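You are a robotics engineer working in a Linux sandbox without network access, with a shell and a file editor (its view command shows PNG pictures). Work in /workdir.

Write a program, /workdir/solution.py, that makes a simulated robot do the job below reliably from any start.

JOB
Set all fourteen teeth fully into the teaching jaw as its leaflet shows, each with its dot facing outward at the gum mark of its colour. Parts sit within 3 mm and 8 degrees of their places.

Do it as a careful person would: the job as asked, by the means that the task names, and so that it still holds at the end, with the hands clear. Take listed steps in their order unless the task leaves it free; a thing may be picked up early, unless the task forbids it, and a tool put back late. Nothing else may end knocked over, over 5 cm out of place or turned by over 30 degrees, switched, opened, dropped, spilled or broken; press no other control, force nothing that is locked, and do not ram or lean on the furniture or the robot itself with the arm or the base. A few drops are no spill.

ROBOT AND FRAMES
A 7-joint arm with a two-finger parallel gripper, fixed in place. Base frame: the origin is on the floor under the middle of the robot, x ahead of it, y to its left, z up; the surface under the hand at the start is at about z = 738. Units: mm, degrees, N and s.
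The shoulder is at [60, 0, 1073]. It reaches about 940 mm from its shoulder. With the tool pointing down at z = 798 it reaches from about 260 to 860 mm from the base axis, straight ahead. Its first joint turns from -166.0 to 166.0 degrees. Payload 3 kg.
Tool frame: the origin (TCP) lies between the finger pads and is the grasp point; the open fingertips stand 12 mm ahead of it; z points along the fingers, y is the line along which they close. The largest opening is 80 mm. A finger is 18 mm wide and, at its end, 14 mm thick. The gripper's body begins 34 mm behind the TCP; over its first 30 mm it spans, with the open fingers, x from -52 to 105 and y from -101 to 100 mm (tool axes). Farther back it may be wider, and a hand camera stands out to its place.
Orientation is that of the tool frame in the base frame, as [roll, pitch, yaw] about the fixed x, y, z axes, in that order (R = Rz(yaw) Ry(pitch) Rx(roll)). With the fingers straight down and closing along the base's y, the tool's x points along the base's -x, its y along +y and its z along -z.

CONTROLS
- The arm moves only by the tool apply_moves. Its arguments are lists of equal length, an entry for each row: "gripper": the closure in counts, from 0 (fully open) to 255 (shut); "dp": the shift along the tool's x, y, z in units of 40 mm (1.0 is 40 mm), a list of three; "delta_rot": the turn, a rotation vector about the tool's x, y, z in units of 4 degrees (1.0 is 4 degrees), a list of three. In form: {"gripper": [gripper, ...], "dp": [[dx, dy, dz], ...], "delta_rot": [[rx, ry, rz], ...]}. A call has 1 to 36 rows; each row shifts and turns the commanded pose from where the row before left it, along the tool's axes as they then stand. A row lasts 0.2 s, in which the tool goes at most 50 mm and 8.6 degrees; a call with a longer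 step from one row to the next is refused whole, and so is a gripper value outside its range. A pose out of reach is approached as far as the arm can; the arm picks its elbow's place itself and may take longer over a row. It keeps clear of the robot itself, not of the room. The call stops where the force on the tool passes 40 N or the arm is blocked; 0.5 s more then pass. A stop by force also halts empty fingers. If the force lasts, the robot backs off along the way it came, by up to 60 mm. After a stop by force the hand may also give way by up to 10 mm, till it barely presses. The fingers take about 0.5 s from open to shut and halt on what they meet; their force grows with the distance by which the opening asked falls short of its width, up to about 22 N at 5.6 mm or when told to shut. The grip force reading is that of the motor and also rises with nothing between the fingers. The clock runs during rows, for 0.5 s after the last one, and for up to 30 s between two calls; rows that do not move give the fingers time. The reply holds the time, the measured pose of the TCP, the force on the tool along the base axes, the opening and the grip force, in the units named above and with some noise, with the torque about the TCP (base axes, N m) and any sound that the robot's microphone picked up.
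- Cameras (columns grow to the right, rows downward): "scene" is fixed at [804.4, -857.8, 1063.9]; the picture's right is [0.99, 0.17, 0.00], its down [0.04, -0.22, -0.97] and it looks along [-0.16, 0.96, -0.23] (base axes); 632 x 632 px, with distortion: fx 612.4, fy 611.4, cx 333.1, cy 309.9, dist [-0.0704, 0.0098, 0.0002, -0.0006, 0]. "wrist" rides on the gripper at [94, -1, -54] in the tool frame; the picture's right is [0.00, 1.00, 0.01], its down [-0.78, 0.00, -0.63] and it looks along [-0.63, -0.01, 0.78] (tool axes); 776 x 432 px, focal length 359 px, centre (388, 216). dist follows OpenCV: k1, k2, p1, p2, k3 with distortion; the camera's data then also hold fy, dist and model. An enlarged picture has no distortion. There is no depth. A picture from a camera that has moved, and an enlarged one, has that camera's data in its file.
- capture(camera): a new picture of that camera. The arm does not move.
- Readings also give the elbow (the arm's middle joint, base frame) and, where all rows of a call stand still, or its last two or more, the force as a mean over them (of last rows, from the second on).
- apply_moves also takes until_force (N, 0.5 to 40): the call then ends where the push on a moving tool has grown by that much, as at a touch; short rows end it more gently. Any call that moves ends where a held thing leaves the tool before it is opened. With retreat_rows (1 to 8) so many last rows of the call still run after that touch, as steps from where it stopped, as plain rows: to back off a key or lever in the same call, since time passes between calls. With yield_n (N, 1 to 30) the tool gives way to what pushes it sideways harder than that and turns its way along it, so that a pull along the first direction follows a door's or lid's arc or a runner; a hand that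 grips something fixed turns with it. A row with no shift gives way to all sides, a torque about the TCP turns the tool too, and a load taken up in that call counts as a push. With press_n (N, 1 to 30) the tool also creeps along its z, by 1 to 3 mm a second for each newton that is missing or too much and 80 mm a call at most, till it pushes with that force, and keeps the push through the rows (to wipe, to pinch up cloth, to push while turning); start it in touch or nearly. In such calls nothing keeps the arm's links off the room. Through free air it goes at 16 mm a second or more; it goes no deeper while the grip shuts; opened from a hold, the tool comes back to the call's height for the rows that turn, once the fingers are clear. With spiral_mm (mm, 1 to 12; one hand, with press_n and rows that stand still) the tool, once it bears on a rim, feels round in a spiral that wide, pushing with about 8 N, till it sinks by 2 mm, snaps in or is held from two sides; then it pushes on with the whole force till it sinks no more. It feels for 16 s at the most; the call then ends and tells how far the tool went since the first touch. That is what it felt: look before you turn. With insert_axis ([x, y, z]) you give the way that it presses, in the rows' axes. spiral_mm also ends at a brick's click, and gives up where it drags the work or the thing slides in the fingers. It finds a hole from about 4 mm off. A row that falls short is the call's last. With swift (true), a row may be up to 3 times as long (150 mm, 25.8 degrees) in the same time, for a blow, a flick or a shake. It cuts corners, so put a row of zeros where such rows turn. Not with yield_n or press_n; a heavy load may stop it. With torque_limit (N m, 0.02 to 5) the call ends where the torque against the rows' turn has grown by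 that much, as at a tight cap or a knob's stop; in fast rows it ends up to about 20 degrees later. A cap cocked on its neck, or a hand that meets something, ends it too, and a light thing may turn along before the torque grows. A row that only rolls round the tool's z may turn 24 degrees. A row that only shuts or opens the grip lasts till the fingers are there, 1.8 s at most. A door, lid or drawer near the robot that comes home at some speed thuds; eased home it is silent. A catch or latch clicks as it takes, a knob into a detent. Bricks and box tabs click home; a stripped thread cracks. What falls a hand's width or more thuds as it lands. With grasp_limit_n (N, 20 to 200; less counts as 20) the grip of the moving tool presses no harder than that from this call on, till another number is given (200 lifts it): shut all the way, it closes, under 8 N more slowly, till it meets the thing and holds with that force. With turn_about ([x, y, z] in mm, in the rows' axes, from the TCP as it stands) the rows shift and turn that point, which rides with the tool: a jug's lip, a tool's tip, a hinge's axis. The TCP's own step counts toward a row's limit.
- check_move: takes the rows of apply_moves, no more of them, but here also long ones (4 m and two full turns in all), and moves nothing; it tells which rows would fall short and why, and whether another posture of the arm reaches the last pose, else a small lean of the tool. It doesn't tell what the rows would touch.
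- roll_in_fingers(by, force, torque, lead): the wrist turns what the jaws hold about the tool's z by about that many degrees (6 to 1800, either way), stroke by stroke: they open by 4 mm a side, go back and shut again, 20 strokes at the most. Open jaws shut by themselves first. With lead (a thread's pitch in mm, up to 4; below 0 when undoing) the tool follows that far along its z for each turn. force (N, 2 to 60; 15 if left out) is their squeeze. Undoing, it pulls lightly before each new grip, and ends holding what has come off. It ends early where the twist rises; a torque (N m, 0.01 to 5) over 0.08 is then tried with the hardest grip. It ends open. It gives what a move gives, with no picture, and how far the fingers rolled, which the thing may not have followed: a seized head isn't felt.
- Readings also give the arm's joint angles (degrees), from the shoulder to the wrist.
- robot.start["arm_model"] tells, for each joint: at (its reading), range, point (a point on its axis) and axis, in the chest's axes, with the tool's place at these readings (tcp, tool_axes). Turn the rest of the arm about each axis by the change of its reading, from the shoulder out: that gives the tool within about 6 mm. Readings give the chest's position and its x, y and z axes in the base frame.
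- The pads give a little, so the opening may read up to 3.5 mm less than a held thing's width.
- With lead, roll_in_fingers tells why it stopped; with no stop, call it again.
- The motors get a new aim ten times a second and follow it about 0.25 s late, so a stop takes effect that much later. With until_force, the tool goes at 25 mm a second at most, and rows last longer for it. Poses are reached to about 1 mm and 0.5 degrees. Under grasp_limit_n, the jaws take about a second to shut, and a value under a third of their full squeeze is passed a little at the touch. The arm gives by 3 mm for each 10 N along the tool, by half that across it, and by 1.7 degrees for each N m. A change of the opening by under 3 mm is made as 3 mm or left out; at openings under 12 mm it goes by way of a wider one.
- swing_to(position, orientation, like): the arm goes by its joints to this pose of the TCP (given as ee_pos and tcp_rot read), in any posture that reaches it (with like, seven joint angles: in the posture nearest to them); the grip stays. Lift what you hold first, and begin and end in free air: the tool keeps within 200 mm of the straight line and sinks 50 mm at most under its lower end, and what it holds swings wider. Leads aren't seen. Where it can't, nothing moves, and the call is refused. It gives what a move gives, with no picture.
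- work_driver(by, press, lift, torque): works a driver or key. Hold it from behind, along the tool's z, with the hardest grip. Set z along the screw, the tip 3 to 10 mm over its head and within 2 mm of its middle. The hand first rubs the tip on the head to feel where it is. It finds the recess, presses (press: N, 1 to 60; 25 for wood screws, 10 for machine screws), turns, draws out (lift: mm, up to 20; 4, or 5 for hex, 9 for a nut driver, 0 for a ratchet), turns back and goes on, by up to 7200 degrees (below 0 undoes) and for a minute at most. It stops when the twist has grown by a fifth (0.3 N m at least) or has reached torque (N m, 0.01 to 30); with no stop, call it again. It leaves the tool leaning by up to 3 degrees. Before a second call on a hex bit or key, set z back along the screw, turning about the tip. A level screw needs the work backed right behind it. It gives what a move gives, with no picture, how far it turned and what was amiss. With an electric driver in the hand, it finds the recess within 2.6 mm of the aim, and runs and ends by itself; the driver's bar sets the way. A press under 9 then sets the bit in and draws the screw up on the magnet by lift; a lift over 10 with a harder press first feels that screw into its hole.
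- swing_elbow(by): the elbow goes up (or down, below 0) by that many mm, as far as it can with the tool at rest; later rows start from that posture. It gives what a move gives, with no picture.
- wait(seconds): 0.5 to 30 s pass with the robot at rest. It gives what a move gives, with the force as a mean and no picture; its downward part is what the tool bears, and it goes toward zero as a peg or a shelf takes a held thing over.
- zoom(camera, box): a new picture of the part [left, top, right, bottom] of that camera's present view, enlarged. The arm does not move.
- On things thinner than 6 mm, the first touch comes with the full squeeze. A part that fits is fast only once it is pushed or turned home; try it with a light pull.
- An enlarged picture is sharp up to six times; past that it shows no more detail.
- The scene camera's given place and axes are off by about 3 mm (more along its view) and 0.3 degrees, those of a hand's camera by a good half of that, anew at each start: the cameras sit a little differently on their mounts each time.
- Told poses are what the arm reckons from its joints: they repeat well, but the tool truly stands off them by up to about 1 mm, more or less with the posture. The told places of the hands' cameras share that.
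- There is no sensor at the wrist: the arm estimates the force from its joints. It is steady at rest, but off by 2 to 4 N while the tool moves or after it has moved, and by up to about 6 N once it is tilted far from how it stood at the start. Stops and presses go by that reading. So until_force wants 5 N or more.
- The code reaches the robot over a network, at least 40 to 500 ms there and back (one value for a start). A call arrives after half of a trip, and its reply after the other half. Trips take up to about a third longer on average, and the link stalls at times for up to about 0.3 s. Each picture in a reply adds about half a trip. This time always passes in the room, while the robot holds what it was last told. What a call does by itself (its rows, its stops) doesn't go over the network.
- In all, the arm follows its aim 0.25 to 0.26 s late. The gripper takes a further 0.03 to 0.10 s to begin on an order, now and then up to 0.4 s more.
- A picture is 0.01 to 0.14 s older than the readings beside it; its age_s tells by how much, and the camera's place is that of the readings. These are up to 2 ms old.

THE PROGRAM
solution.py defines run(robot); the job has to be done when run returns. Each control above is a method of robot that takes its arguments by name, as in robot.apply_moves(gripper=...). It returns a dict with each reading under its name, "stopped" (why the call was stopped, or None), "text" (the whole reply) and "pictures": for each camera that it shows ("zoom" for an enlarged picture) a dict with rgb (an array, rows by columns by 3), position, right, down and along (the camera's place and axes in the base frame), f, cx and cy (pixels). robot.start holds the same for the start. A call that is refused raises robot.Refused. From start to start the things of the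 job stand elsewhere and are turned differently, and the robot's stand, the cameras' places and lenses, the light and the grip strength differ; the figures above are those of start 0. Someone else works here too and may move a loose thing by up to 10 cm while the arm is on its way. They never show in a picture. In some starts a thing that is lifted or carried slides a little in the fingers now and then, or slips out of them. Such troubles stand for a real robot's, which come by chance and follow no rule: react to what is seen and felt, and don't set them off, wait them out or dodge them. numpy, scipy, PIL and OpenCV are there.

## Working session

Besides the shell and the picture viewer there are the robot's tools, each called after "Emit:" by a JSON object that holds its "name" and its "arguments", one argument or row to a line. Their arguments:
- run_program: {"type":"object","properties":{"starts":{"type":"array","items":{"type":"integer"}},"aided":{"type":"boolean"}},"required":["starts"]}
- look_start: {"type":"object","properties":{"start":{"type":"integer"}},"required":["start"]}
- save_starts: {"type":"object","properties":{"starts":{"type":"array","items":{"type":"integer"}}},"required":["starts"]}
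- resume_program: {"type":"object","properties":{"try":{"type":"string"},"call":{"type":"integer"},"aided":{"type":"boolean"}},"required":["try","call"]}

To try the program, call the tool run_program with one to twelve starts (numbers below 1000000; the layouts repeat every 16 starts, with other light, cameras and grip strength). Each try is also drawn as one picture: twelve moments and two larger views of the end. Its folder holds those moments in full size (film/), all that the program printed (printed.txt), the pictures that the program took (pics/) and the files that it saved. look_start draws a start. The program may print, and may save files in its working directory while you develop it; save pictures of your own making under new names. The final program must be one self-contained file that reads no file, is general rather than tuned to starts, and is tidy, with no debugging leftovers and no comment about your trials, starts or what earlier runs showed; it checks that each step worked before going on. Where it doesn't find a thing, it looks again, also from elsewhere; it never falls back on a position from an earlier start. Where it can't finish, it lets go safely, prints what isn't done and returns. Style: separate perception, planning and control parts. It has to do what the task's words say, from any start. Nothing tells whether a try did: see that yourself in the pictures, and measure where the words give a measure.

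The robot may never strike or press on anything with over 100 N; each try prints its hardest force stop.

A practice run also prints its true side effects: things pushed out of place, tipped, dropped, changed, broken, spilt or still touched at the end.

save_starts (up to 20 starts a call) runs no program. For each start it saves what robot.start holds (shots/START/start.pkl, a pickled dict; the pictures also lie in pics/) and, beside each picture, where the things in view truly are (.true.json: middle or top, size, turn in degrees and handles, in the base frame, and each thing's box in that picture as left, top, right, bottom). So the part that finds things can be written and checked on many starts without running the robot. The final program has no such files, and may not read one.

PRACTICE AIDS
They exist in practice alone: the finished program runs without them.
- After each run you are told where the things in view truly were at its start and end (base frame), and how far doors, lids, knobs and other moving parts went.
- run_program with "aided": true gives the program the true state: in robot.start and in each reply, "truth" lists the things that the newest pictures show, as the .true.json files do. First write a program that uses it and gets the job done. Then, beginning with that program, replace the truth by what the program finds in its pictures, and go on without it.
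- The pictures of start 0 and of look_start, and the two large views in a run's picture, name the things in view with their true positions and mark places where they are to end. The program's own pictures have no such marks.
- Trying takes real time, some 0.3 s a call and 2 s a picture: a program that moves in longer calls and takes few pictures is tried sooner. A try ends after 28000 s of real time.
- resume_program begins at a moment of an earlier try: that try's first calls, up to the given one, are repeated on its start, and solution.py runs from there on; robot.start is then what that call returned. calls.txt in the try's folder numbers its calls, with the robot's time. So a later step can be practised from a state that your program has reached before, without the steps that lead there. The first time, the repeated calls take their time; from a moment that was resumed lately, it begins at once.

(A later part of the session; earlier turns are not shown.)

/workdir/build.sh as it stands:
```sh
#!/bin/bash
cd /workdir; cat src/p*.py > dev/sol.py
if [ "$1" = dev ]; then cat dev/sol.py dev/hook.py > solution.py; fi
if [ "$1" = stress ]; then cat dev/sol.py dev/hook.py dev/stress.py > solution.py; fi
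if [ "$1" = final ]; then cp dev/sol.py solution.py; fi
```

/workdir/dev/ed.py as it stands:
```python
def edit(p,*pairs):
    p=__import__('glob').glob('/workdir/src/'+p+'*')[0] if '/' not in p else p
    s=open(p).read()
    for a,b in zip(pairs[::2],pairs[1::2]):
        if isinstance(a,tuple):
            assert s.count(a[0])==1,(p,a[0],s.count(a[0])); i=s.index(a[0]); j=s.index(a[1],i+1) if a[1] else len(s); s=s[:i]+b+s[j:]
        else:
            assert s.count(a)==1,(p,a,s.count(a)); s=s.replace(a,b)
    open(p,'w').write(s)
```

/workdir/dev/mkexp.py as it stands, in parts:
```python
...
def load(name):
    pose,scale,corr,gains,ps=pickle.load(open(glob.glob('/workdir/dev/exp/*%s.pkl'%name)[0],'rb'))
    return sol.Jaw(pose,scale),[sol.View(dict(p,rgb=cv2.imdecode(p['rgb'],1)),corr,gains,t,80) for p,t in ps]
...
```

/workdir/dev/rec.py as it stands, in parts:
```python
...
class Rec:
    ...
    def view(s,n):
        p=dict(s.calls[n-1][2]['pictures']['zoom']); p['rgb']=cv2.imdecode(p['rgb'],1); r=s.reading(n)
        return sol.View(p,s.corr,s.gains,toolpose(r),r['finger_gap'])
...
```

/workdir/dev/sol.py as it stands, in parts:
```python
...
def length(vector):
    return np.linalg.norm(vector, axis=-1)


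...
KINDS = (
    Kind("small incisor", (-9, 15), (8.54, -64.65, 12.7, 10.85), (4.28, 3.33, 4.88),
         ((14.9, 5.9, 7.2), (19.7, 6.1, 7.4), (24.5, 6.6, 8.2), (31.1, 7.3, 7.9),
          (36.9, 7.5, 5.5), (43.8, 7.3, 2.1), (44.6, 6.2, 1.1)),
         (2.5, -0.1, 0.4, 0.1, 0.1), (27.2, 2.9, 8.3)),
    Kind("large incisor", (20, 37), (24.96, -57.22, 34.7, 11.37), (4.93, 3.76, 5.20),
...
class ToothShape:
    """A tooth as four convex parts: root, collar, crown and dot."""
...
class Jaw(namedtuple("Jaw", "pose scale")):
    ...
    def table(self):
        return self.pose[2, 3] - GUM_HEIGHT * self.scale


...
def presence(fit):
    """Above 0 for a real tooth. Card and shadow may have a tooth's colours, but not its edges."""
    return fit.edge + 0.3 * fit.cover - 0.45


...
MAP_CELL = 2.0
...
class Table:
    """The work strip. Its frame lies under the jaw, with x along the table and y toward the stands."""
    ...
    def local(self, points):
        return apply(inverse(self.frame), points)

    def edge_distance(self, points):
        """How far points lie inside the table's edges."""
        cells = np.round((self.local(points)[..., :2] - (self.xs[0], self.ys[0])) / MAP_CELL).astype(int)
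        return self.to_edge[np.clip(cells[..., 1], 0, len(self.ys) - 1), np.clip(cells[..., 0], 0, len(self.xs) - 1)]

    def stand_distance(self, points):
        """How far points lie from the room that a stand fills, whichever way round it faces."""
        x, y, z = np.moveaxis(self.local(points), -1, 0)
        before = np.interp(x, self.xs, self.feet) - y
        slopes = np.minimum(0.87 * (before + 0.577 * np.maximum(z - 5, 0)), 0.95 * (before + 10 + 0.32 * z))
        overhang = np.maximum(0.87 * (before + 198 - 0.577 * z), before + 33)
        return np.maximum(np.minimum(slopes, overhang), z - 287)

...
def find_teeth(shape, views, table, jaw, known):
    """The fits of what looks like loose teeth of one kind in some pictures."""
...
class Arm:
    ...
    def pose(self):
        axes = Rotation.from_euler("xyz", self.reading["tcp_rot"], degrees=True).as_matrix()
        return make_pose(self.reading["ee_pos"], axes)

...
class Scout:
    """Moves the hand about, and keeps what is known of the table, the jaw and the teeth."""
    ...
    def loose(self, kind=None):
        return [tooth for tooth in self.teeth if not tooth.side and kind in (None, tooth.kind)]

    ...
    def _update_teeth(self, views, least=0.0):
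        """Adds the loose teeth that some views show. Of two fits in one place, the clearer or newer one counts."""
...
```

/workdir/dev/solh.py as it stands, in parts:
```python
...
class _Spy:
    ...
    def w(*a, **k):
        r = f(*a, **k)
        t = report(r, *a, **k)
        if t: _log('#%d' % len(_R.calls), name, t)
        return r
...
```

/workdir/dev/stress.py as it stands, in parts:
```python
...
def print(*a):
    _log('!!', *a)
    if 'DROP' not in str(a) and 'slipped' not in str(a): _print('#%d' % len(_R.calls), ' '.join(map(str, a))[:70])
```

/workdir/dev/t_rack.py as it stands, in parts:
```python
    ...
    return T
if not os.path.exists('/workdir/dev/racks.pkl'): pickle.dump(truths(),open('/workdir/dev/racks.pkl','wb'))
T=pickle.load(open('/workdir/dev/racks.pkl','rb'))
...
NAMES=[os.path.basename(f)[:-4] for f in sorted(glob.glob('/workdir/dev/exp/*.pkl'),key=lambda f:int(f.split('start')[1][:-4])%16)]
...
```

```bash
cd /workdir && export OMP_NUM_THREADS=1 && python - <<'EOF'
import sys; sys.path.insert(0,'dev')
from ed import edit
edit('p5','''ndimage.distance_transform_edt(self.top) * MAP_CELL''','''(ndimage.distance_transform_edt(self.top) - ndimage.distance_transform_edt(~self.top)) * MAP_CELL''',
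'self.edge_distance(point) > 0 and','self.edge_distance(point) > -20 and')
edit('p5','''        self.to_edge = (ndimage.distance_transform_edt(self.top) - ndimage.distance_transform_edt(~self.top)) * MAP_CELL''',
'''        inside, outside = (ndimage.distance_transform_edt(cells, MAP_CELL) for cells in (self.top, ~self.top))
        self.to_edge = inside - outside''')
EOF
./build.sh; cat > dev/t_stock.py <<'EOF'
"""First survey on cached runs: which kinds are not found exactly twice. t_stock.py PART OF"""
from t_rack import *
for name in NAMES[int(sys.argv[1])::int(sys.argv[2])]:
    if sys.argv[3:] and not any(name.startswith(a) for a in sys.argv[3:]): continue
    jaw,views=load(name); s=sol.Scout(None); s.jaw=jaw; s.table=sol.Table(views[:10],jaw); s.shapes={k:sol.ToothShape(k,jaw.scale) for k in sol.KINDS}
    s._update_teeth(views[10:24]); n=[len(s.loose(k)) for k in sol.KINDS]
    print(int(name.split('start')[1])%16,name,'racks',len(s.table.racks),'OK' if n==[2]*7 else n,'doubt',sum(t.doubtful for t in s.teeth),'feet',s.table.feet.min(),s.table.feet.max(),flush=True)
EOF
(python dev/t_stock.py 0 2 > /tmp/s1.txt 2>&1 &); timeout 570 python dev/t_stock.py 1 2 > /tmp/s2.txt 2>&1; cat /tmp/s1.txt /tmp/s2.txt | wc -l; cat /tmp/s1.txt /tmp/s2.txt | grep -v "racks 2 OK"
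```

```text
38
0 010_start0 racks 2 [2, 2, 2, 2, 2, 1, 2] doubt 0 feet 167.0 191.0
1 017_start3009 racks 2 [2, 3, 2, 2, 2, 2, 2] doubt 2 feet 189.0 203.0
1 018_start4001 racks 2 [2, 2, 2, 2, 2, 2, 1] doubt 1 feet 189.0 201.0
2 010_start2 racks 2 [1, 2, 2, 2, 2, 2, 1] doubt 1 feet 179.0 223.0
2 015_start1042 racks 2 [1, 1, 2, 2, 2, 2, 2] doubt 0 feet 177.0 223.0
3 011_start19 racks 2 [1, 2, 2, 2, 2, 2, 3] doubt 1 feet 145.0 187.0
5 017_start3013 racks 2 [2, 2, 2, 2, 2, 2, 1] doubt 0 feet 135.0 167.0
6 011_start22 racks 2 [2, 2, 2, 2, 2, 2, 3] doubt 1 feet 135.0 155.0
6 016_start2006 racks 2 [1, 2, 2, 2, 2, 2, 2] doubt 0 feet 133.0 169.0
7 017_start3015 racks 2 [1, 2, 2, 2, 2, 2, 2] doubt 0 feet 151.0 201.0
8 018_start4008 racks 2 [2, 2, 2, 2, 2, 2, 1] doubt 0 feet 143.0 183.0
1 015_start1009 racks 2 [2, 2, 2, 2, 2, 2, 1] doubt 1 feet 189.0 203.0
1 015_start17 racks 2 [2, 2, 2, 2, 2, 2, 1] doubt 0 feet 189.0 203.0
3 017_start3011 racks 2 [2, 2, 2, 2, 2, 2, 1] doubt 0 feet 145.0 189.0
4 017_start3012 racks 2 [2, 1, 2, 2, 2, 2, 2] doubt 0 feet 153.0 161.0
5 011_start21 racks 2 [2, 2, 2, 2, 2, 2, 1] doubt 0 feet 135.0 163.0
5 018_start4005 racks 2 [2, 2, 2, 2, 2, 2, 1] doubt 1 feet 127.0 163.0
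6 017_start3014 racks 2 [2, 2, 2, 2, 2, 2, 1] doubt 0 feet 133.0 171.0
6 018_start4006 racks 2 [2, 2, 2, 2, 2, 2, 1] doubt 1 feet 133.0 171.0
7 010_start7 racks 2 [2, 2, 2, 2, 2, 1, 1] doubt 2 feet 151.0 201.0
```

```bash
cd /workdir && export OMP_NUM_THREADS=1 && pkill -f t_stock; cat src/p4*.py | sed -n 1,261p
```

```text
# =============================================================================================
# Perception: the pose of one tooth
# =============================================================================================

Outline = namedtuple("Outline", "points normals inner outer")
Fit = namedtuple("Fit", "pose score cover edge")

# How far a pose may be expected to differ from its guess: three shifts, three turns.
FREE = (15, 15, 15, 40, 40, 40)
STANDING = (15, 15, 8, 0.01, 0.01, 40)
NUDGED = (10, 10, 0.01, 0.01, 0.01, 0.01)
GRIPPED = (0.4, 0.4, 0.4, 1.5, 0.6, 0.6)
SLID = (2, 0.5, 2, 1.5, 4, 1)
TWISTED = (0.3, 0.3, 0.3, 0.5, 0.5, 6)
SWUNG = (6, 1, 6, 15, 20, 10)
SOCKETED = (0.15, 0.15, 8, 1, 1, 2)


def depth_inside(polygon, normals, pixels):
    """How far pixels lie inside a convex polygon (below 0 outside)."""
    return ((polygon * normals).sum(1) - pixels @ normals.T).min(1)


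def outline(shape, pose, view, spacing):
    """Points (tooth frame) on the edges that the tooth shows, with the labels on both sides."""
    hulls = []
    for part in shape.back_to_front(apply(inverse(pose), view.eye)):
        pixels = view.project(apply(pose, part.points))
        order = cv2.convexHull(pixels.astype(np.float32), returnPoints=False)[:, 0]
        sides = pixels[np.roll(order, -1)] - pixels[order]
        hulls.append((part, order, pixels[order], unit(sides[:, ::-1] * [1, -1]), length(sides)))
    step = spacing * view.pixels_per_mm(pose[:3, 3])
    found = []
    for rank, (part, order, _, normals, lengths) in enumerate(hulls):
        ends = np.cumsum(lengths)
        along = np.arange(step / 2, ends[-1], step)
        side = np.searchsorted(ends, along)
        rest = ((ends[side] - along) / lengths[side])[:, None]
        points = part.points[order[side]] * rest + part.points[np.roll(order, -1)[side]] * (1 - rest)
        beyond = view.project(apply(pose, points)) + normals[side] * 0.25 * step / spacing
        outer, seen = np.zeros(len(points), int), np.ones(len(points), bool)
        for other_rank, (other, _, polygon, other_normals, _) in enumerate(hulls):
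            if other_rank != rank:
                depth = depth_inside(polygon, other_normals, beyond)
                if other_rank < rank:
                    outer[depth > 0] = other.label
                else:
                    seen &= depth < -0.6 * step / spacing
        seen &= outer != part.label
        found.append((points[seen], normals[side][seen], np.full(seen.sum(), part.label), outer[seen]))
    return Outline(*map(np.concatenate, zip(*found)))


def find_edges(view, kind, line, pixels, reach, hidden):
    """For each outline point, the offset (pixels) to the likeliest edge within reach, and its weight."""
    step = max(0.7, reach / 10)
    count = int(np.ceil(reach / step))
    offsets = np.arange(-count - 4, count + 5) * step
    probes = pixels[:, None] + offsets[:, None] * line.normals[:, None]
    colour = np.log(sample(view.rgb, probes) + 20)
    paint, ivory = sample(view.paint(kind), probes), sample(view.ivory, probes)
    own = np.where((line.inner == PAINT)[:, None], paint, np.where((line.outer == PAINT)[:, None], 1 - paint, ivory))

    def window(values, shift):
        return values[:, 4 + shift:values.shape[1] - 4 + shift]

    before, slope, after = (length(window(colour, k + 1) - window(colour, k - 1)) for k in (-1, 0, 1))
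    drop = sum(window(own, -k) - window(own, k) for k in (2, 3, 4)) / 3
    merit = (slope >= before) * (slope >= after) * slope ** 2 / (slope ** 2 + 0.12 ** 2) * np.maximum(0.25 + drop, 0)
    best = (merit * np.exp(-0.7 * (offsets[4:-4] / reach) ** 2)).argmax(1)
    before, slope, after, merit = (a[np.arange(len(best)), best] for a in (before, slope, after, merit))
    peak = np.clip(0.5 * (after - before) / np.maximum(2 * slope - before - after, 1e-6), -0.5, 0.5)
    offset = offsets[4 + best] + peak * step
    ends = np.stack([pixels, pixels + offset[:, None] * line.normals], 1)
    visible = sample(hidden, ends, 1).max(1) == 0
    return offset, np.minimum(merit, 1.0) * visible, visible


def refine(shape, pose, views, hidden, reaches, spread=FREE, axes=np.eye(3), spacing=1.5, up_to=np.inf):
    """Moves a guess till its outlines, up to a height, lie on edges of the pictures; spread is along the given axes."""
    guess = pose
    stiffness = np.kron(np.eye(2), axes.T) / np.array(spread, float)[:, None]
    for reach in reaches:
        pivot = apply(pose, shape.middle)
        rows, gaps, weights, widths = [], [], [], []
        for view, mask in zip(views, hidden):
            line = outline(shape, pose, view, spacing)
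            if not len(line.points):
                continue
            points, zoom = apply(pose, line.points), view.pixels_per_mm(pivot)
            pixels = view.project(points)
            span = max(reach, 2.0 / zoom)
            offset, weight, _ = find_edges(view, shape.kind, line, pixels, span * zoom, mask)
            pull = np.c_[line.normals, -((pixels - view.centre) * line.normals).sum(1) / view.f] @ view.pose[:3, :3].T
            rows.append(np.c_[pull, np.radians(np.cross(points - pivot, pull))])
            gaps.append(offset * view.depth(points) / view.f)
            widths.append(np.full(len(points), 0.3 * span))
            weights.append(weight * (line.points[:, 2] < up_to))
        if not rows:
            break
        rows, gaps, weights, widths = map(np.concatenate, (rows, gaps, weights, widths))
        strayed = np.r_[pivot - apply(guess, shape.middle), turn_vector(pose[:3, :3] @ guess[:3, :3].T)]
        prior, move = stiffness.T @ stiffness, np.zeros(6)
        for slack in (3.0, 1.5, 1.0):
            trust = weights / (1 + ((gaps - rows @ move) / (slack * widths)) ** 2) ** 2 / (4 * widths ** 2 + 0.1)
            move = np.linalg.solve((rows.T * trust) @ rows + prior, rows.T @ (trust * gaps) - prior @ strayed)
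        pose = shifted(turned(pose, turn(move[3:]), pivot), move[:3])
    return pose


class Patch:
    """A square of a picture around a point, with what each cell gains as paint or as ivory."""

    def __init__(self, view, kind, centre, half, cell, hidden):
        self.view, self.cell = view, cell
        self.size = 2 * int(half / cell) + 1
        self.step = cell * view.pixels_per_mm(centre)
        self.origin = view.project(centre) - self.size // 2 * self.step
        pixels = self.origin + self.step * np.dstack(np.meshgrid(*[np.arange(self.size)] * 2))
        paint, ivory = sample(view.paint(kind), pixels), sample(view.ivory, pixels)
        self.seen = np.float32(sample(hidden, pixels, 1) == 0)
        self.gains = {PAINT: 2.5 * (paint - 0.4) * self.seen, IVORY: (ivory - 0.4 - paint) * self.seen}

    def cells(self, points):
        return (self.view.project(points) - self.origin) / self.step

    def labels(self, shape, pose):
        labels = np.zeros((self.size, self.size), np.uint8)
        for part in shape.back_to_front(apply(inverse(pose), self.view.eye)):
            fill_hull(labels, self.cells(apply(pose, part.points)), part.label)
        return labels

    def cover(self, shape, pose):
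        """What the tooth gains in this pose, and the most that it could (mm^2)."""
        labels = self.labels(shape, pose)
        gained = sum(gain[labels == label].sum() for label, gain in self.gains.items())
        most = 1.5 * self.seen[labels == PAINT].sum() + 0.6 * self.seen[labels == IVORY].sum()
        return np.array([gained, most]) * self.cell ** 2

    def sweep(self, shape, pose, shifts):
        """What the tooth gains for each shift of this pose (mm^2)."""
        labels, middle = self.labels(shape, pose), apply(pose, shape.middle)
        gained = sum(cv2.filter2D(gain, -1, np.float32(labels == label), borderType=cv2.BORDER_CONSTANT)
                     for label, gain in self.gains.items())
        return sample(gained, self.cells(middle + shifts) - self.cells(middle) + self.size // 2) * self.cell ** 2


AXIS_GUESSES = [turn(UP * heading) @ turn((0, tilt, 0))
                for tilt, count in ((0, 1), (25, 8), (55, 14), (85, 16), (180, 1))
                for heading in np.arange(count) * 360 / count]


def rough_poses(shape, near, reach, views, hidden, floor):
    """The likeliest poses of a tooth within reach of a point, and the likeliest that lie flat on the floor."""
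    half = 0.6 * shape.height + reach
    patches = [Patch(view, shape.kind, near, half, 1.0, mask) for view, mask in zip(views, hidden)]
    steps, lifts = np.arange(-reach, reach + 0.1, 1.5), np.arange(-1.5, 42, 2.0)
    shifts = plane_grid(np.eye(4), steps, steps).reshape(1, -1, 3) + lifts[:, None, None] * UP
    found, flat = [], []
    for axes in AXIS_GUESSES:
        pose = make_pose(near - axes @ shape.middle, axes)
        pose = shifted(pose, UP * (floor - apply(pose, shape.points)[:, 2].min()))
        gained = np.mean([np.maximum(patch.sweep(shape, pose, shifts), 0) for patch in patches], 0)
        gained = gained * (1 - 0.003 * np.abs(shifts[..., 2]))
        found.append((gained.max(), shifted(pose, shifts.reshape(-1, 3)[gained.argmax()])))
        if abs(axes[2, 2]) < 0.1:
            flat.append((gained[1].max(), shifted(pose, shifts[1, gained[1].argmax()])))
    found, flat = (sorted(entries, key=lambda entry: -entry[0]) for entries in (found, flat))
    return [pose for entries, share in ((found[:3], 0.9), (flat[:2], 0.55)) for gained, pose in entries
            if gained > max(share * found[0][0], 40)]


def dot_evidence(shape, pose, view, hidden):
    """Up to 1 where the picture shows the dot as the pose has it, down to -1 where it should and doesn't."""
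    middle = shape.dot.points[:16].mean(0)
    rim = shape.dot.points[:16] - middle
    facing = -unit(apply(inverse(pose), view.eye) - middle)[1]
    pixels = view.project(apply(pose, np.array([middle + 0.5 * rim, middle + 1.6 * rim + (0, 0.6, 0)])))
    if facing < 0.2 or sample(hidden, pixels, 1)[0].any():
        return 0.0
    inside, around = sample(view.rgb, pixels).min(2)
    return ramp(facing, 0.2, 0.45) * (2 * ramp(np.percentile(inside, 70) / (np.median(around) + 1), 0.85, 0.6) - 1)


def edge_matches(shape, pose, view, hidden, spacing=1.0, up_to=np.inf):
    """For each point that shows of a tooth's outline, how well it lies on an edge of the picture (0 to 1)."""
    line = outline(shape, pose, view, spacing)
    if not len(line.points):
        return []
    width = 0.3 * view.pixels_per_mm(apply(pose, shape.middle)) + 0.5
    pixels = view.project(apply(pose, line.points))
    offset, weight, visible = find_edges(view, shape.kind, line, pixels, 3 * width, hidden)
    return list((weight * np.exp(-0.5 * (offset / width) ** 2))[visible & (line.points[:, 2] < up_to)])


def judge(shape, pose, views, hidden):
    """How well a pose explains the pictures: by its areas, its edges and its dot."""
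    middle = apply(pose, shape.middle)
    areas, edges, dots = np.array([0.0, 20.0]), [0.0], []
    for view, mask in zip(views, hidden):
        cell = max(0.3, 0.5 / view.pixels_per_mm(middle))
        areas += Patch(view, shape.kind, middle, 0.65 * shape.height, cell, mask).cover(shape, pose)
        dots.append(dot_evidence(shape, pose, view, mask))
        edges += edge_matches(shape, pose, view, mask)
    cover, dot = areas[0] / areas[1], max(dots) if max(dots) > 0.3 else min(dots)
    return Fit(pose, cover + np.mean(edges) + 0.15 * dot, cover, np.mean(edges))


def presence(fit):
    """Above 0 for a real tooth. Card and shadow may have a tooth's colours, but not its edges."""
    return fit.edge + 0.3 * fit.cover - 0.45


def settle(shape, pose, views, hidden, reaches):
    """Refines a pose; a tooth that is nearly upright stands on its foot."""
    pose = refine(shape, pose, views, hidden, reaches[:-1], STANDING if tilt_of(pose) < 0.5 else FREE)
    if tilt_of(pose) > 7:
        return refine(shape, pose, views, hidden, reaches[-1:])
    pose = turned(pose, least_turn(pose[:3, 2], UP), apply(pose, shape.middle))
    return refine(shape, pose, views, hidden, reaches[-2:], STANDING)


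def rolled(pose, angle):
    return pose @ make_pose(axes=turn(UP * angle))


def locate(shape, near, reach, views, hidden, floor, rolls=12):
    """Fits of a tooth near a point, one for each way round that it might be turned, best first."""
    def fitted(pose):
        return judge(shape, settle(shape, pose, views, hidden, (3, 2, 1.2, 0.7)), views, hidden)

    guesses = [fitted(rolled(pose, angle)) for pose in rough_poses(shape, near, reach, views, hidden, floor)
               for angle in (0, 90)]
    if not guesses:
        return []
    best = max(guesses, key=lambda fit: fit.score)
    if best.cover < 0.15:
        return []
    fits = [best] + [fitted(rolled(best.pose, angle)) for angle in np.arange(1, rolls) * 360 / rolls]
    return sorted(fits, key=lambda fit: -fit.score)


def lead_of(fits):
    """By how much the best fit beats those that are turned another way."""
    rivals = [fit.score for fit in fits if angle_between(fit.pose[:3, 1], fits[0].pose[:3, 1]) > 25]
    return fits[0].score - max(rivals, default=0.0)


def paint_spots(view, shape, hidden, level):
    """Where the paint of a tooth's kind shows next to ivory: places on the given level, and areas."""
    spots = []
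    for pixel, area in blobs((view.paint(shape.kind) > 0.5) & (hidden == 0), 8):
        point = view.on_level(pixel, level)
        zoom = view.pixels_per_mm(point) * shape.scale
        low, high = (np.maximum(pixel + way * 20 * zoom, 0).astype(int) for way in (-1, 1))
        ivory = view.ivory[low[1]:high[1], low[0]:high[0]].sum()
        if 25 < area / zoom ** 2 < 1500 and ivory / zoom ** 2 > 50:
            spots.append((point, area / zoom ** 2))
    return spots
```

```bash
cd /workdir && export OMP_NUM_THREADS=1 && cat > /tmp/t.py <<'EOF'
import sys; sys.path.insert(0,'/workdir/dev')
from t_rack import *
la=sol.locate_among
def spy(shape,near,*a):
    r=la(shape,near,*a); L.append('%s e%.0f s%.0f %s'%(T.local(near)[:2].round().astype(int),T.edge_distance(near),T.stand_distance(near),'%+.2f'%sol.presence(r[0]) if r else '-')); return r
sol.locate_among=spy
for name in ('start3013','start4008','start1009','start3014','start4001'):
    jaw,views=load(name); T=sol.Table(views[:10],jaw); sh=sol.ToothShape(sol.KINDS[6],jaw.scale)
    L=[]; sol.find_teeth(sh,views[10:24],T,jaw,[]); print(name,len(views),' | '.join(L))
EOF
python /tmp/t.py; for r in 017_start3013 015_start1009 017_start3014; do grep "find_teeth small molar" runs/$r/log.txt | head -2 | cut -c1-200; done
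```

```text
start3013 26 [417 -89] e114 s216 +0.47 | [-148  -57] e148 s175 - | [455 121] e184 s33 -0.03 | [-254 -126] e78 s237 - | [ -96 -126] e78 s235 - | [ 221 -123] e80 s256 - | [443 -89] e114 s216 +0.45 | [404 134] e236 s22 -0.05
start4008 26 [-162   84] e234 s93 +0.40 | [261 147] e296 s21 -0.07 | [411 132] e230 s20 -0.21 | [-168  199] e292 s-7 -0.15 | [  3 181] e330 s10 -0.14 | [165 177] e328 s2 -0.12 | [120 -65] e86 s219 -
start1009 25 [155  44] e196 s145 +0.30 | [ 67 182] e334 s25 -0.08 | [220 183] e336 s24 -0.14 | [ 111 -146] e6 s310 - | [-125 -160] e-10 s312 -0.25 | [120 -81] e70 s254 - | [-236 -158] e-8 s312 -0.32 | [  1 -64] e88 s255 -
start3014 29 [228 136] e336 s21 -0.06 | [385 148] e254 s22 -0.11 | [  62 -141] e58 s253 - | [-283  -72] e128 s191 - | [-29 152] e352 s-8 -0.10 | [460  80] e180 s86 - | [-377   81] e82 s55 +0.30 | [-289  -47] e152 s169 -
start4001 25 [155  44] e198 s144 +0.33 | [ 83 180] e334 s27 -0.09 | [ 114 -145] e10 s309 - | [-120 -153] e2 s306 - | [  1 -63] e92 s251 - | [186 182] e336 s23 -0.26 | [ 191 -167] e-16 s327 -
#77 find_teeth small molar [611 139 767] t0 s1.48 c0.83 p+0.45 | [605 551 765] t51 s0.92 c0.79 p-0.07 | [611 139 767] t0 s1.48 c0.83 p+0.45 | [47 730 767] t0 s1.62 c0.81 p+0.45 | [770 289 776] t38 s0.
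#168 find_teeth small molar [670 454 769] t58 s0.77 c0.67 p-0.15 | [604 402 772] t53 s0.93 c0.62 p+0.05
#74 find_teeth small molar [700 276 764] t0 s1.31 c0.76 p+0.33 | [722 457 754] t35 s1.02 c0.78 p-0.04 | [164 512 758] t0 s1.66 c0.86 p+0.46 | [164 512 758] t0 s1.64 c0.85 p+0.45 | [675 452 784] t54 s0
#84 find_teeth small molar [817 302 759] t35 s0.84 c0.60 p-0.03 | [982 181 747] t55 s0.88 c0.68 p-0.05 | [402 690 753] t0 s1.28 c0.76 p+0.30 | [651 90 752] t0 s1.76 c0.89 p+0.54 | [733 404 752] t59 s0
#118 find_teeth small molar [837 321 752] t47 s0.62 c0.46 p-0.15
```

```bash
cd /workdir && export OMP_NUM_THREADS=1 && cat > /tmp/t.py <<'EOF'
import sys; sys.path.insert(0,'/workdir/dev')
from t_rack import *
la=sol.locate_among
def spy(shape,near,*a):
    r=la(shape,near,*a); L.append('%s e%.0f s%.0f %s'%(T.local(near)[:2].round().astype(int),T.edge_distance(near),T.stand_distance(near),'%+.2f'%sol.presence(r[0]) if r else '-')); return r
sol.locate_among=spy
for name,n,p in (('017_start3013',77,(47,730,767)),('015_start1009',74,(164,512,758))):
    r=Rec(name); T=r.table(); jaw=r.jaw; sh=sol.ToothShape(sol.KINDS[6],jaw.scale); V=[r.view(k) for k in r.pics[11:] if k<=n]
    L=[]; sol.find_teeth(sh,V,T,jaw,[]); print(name,len(V),T.local(p),' | '.join(L))
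    jaw2,views=load(name); print(r.gains*100,views[0].gains*100,jaw.pose[:3,3],jaw2.pose[:3,3],[int(np.argmin([sol.length(v.eye-w.eye) for w in views])) for v in V])
EOF
python /tmp/t.py
```

```text
017_start3013 13 [-385.  -126.4   19.1] [417 -89] e114 s216 +0.47 | [124 149] e354 s21 -0.08 | [443 -89] e114 s216 +0.45 | [-374 -129] e76 s238 +0.48 | [404 134] e236 s22 -0.09 | [295 140] e344 s22 -0.18 | [233 -73] e132 s210 - | [268 141] e346 s22 -0.16
[101.  99. 100.] [101.2  99.   99.8] [394.6 521.7 779.1] [394.6 521.7 779.1] [10, 11, 12, 13, 14, 15, 16, 17, 18, 19, 20, 21, 22]
015_start1009 12 [-410.3 -110.8   18.6] [152  45] e196 s146 +0.33 | [ 67 187] e338 s23 +0.01 | [215 187] e340 s24 -0.09 | [-397 -108] e44 s265 +0.46 | [-233 -162] e-12 s312 - | [  64 -158] e-8 s323 - | [-376 -152] e-2 s303 -0.34 | [ -78 -152] e-2 s303 -
[ 94. 100. 107.] [ 93.9  99.5 107.5] [550.6 335.6 771.4] [550.6 335.7 771.4] [10, 11, 12, 13, 14, 15, 16, 17, 18, 19, 20, 21]
```

```bash
cd /workdir && export OMP_NUM_THREADS=1 && python - <<'EOF'
import sys; sys.path.insert(0,'dev')
from ed import edit
edit('p6','for _ in range(8):\n        if not spots','for _ in range(14):\n        if not spots')
EOF
./build.sh dev && python -c "import ast;ast.parse(open('solution.py').read())" && cp -r src src_bak_023
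```

```text
(no output)
```

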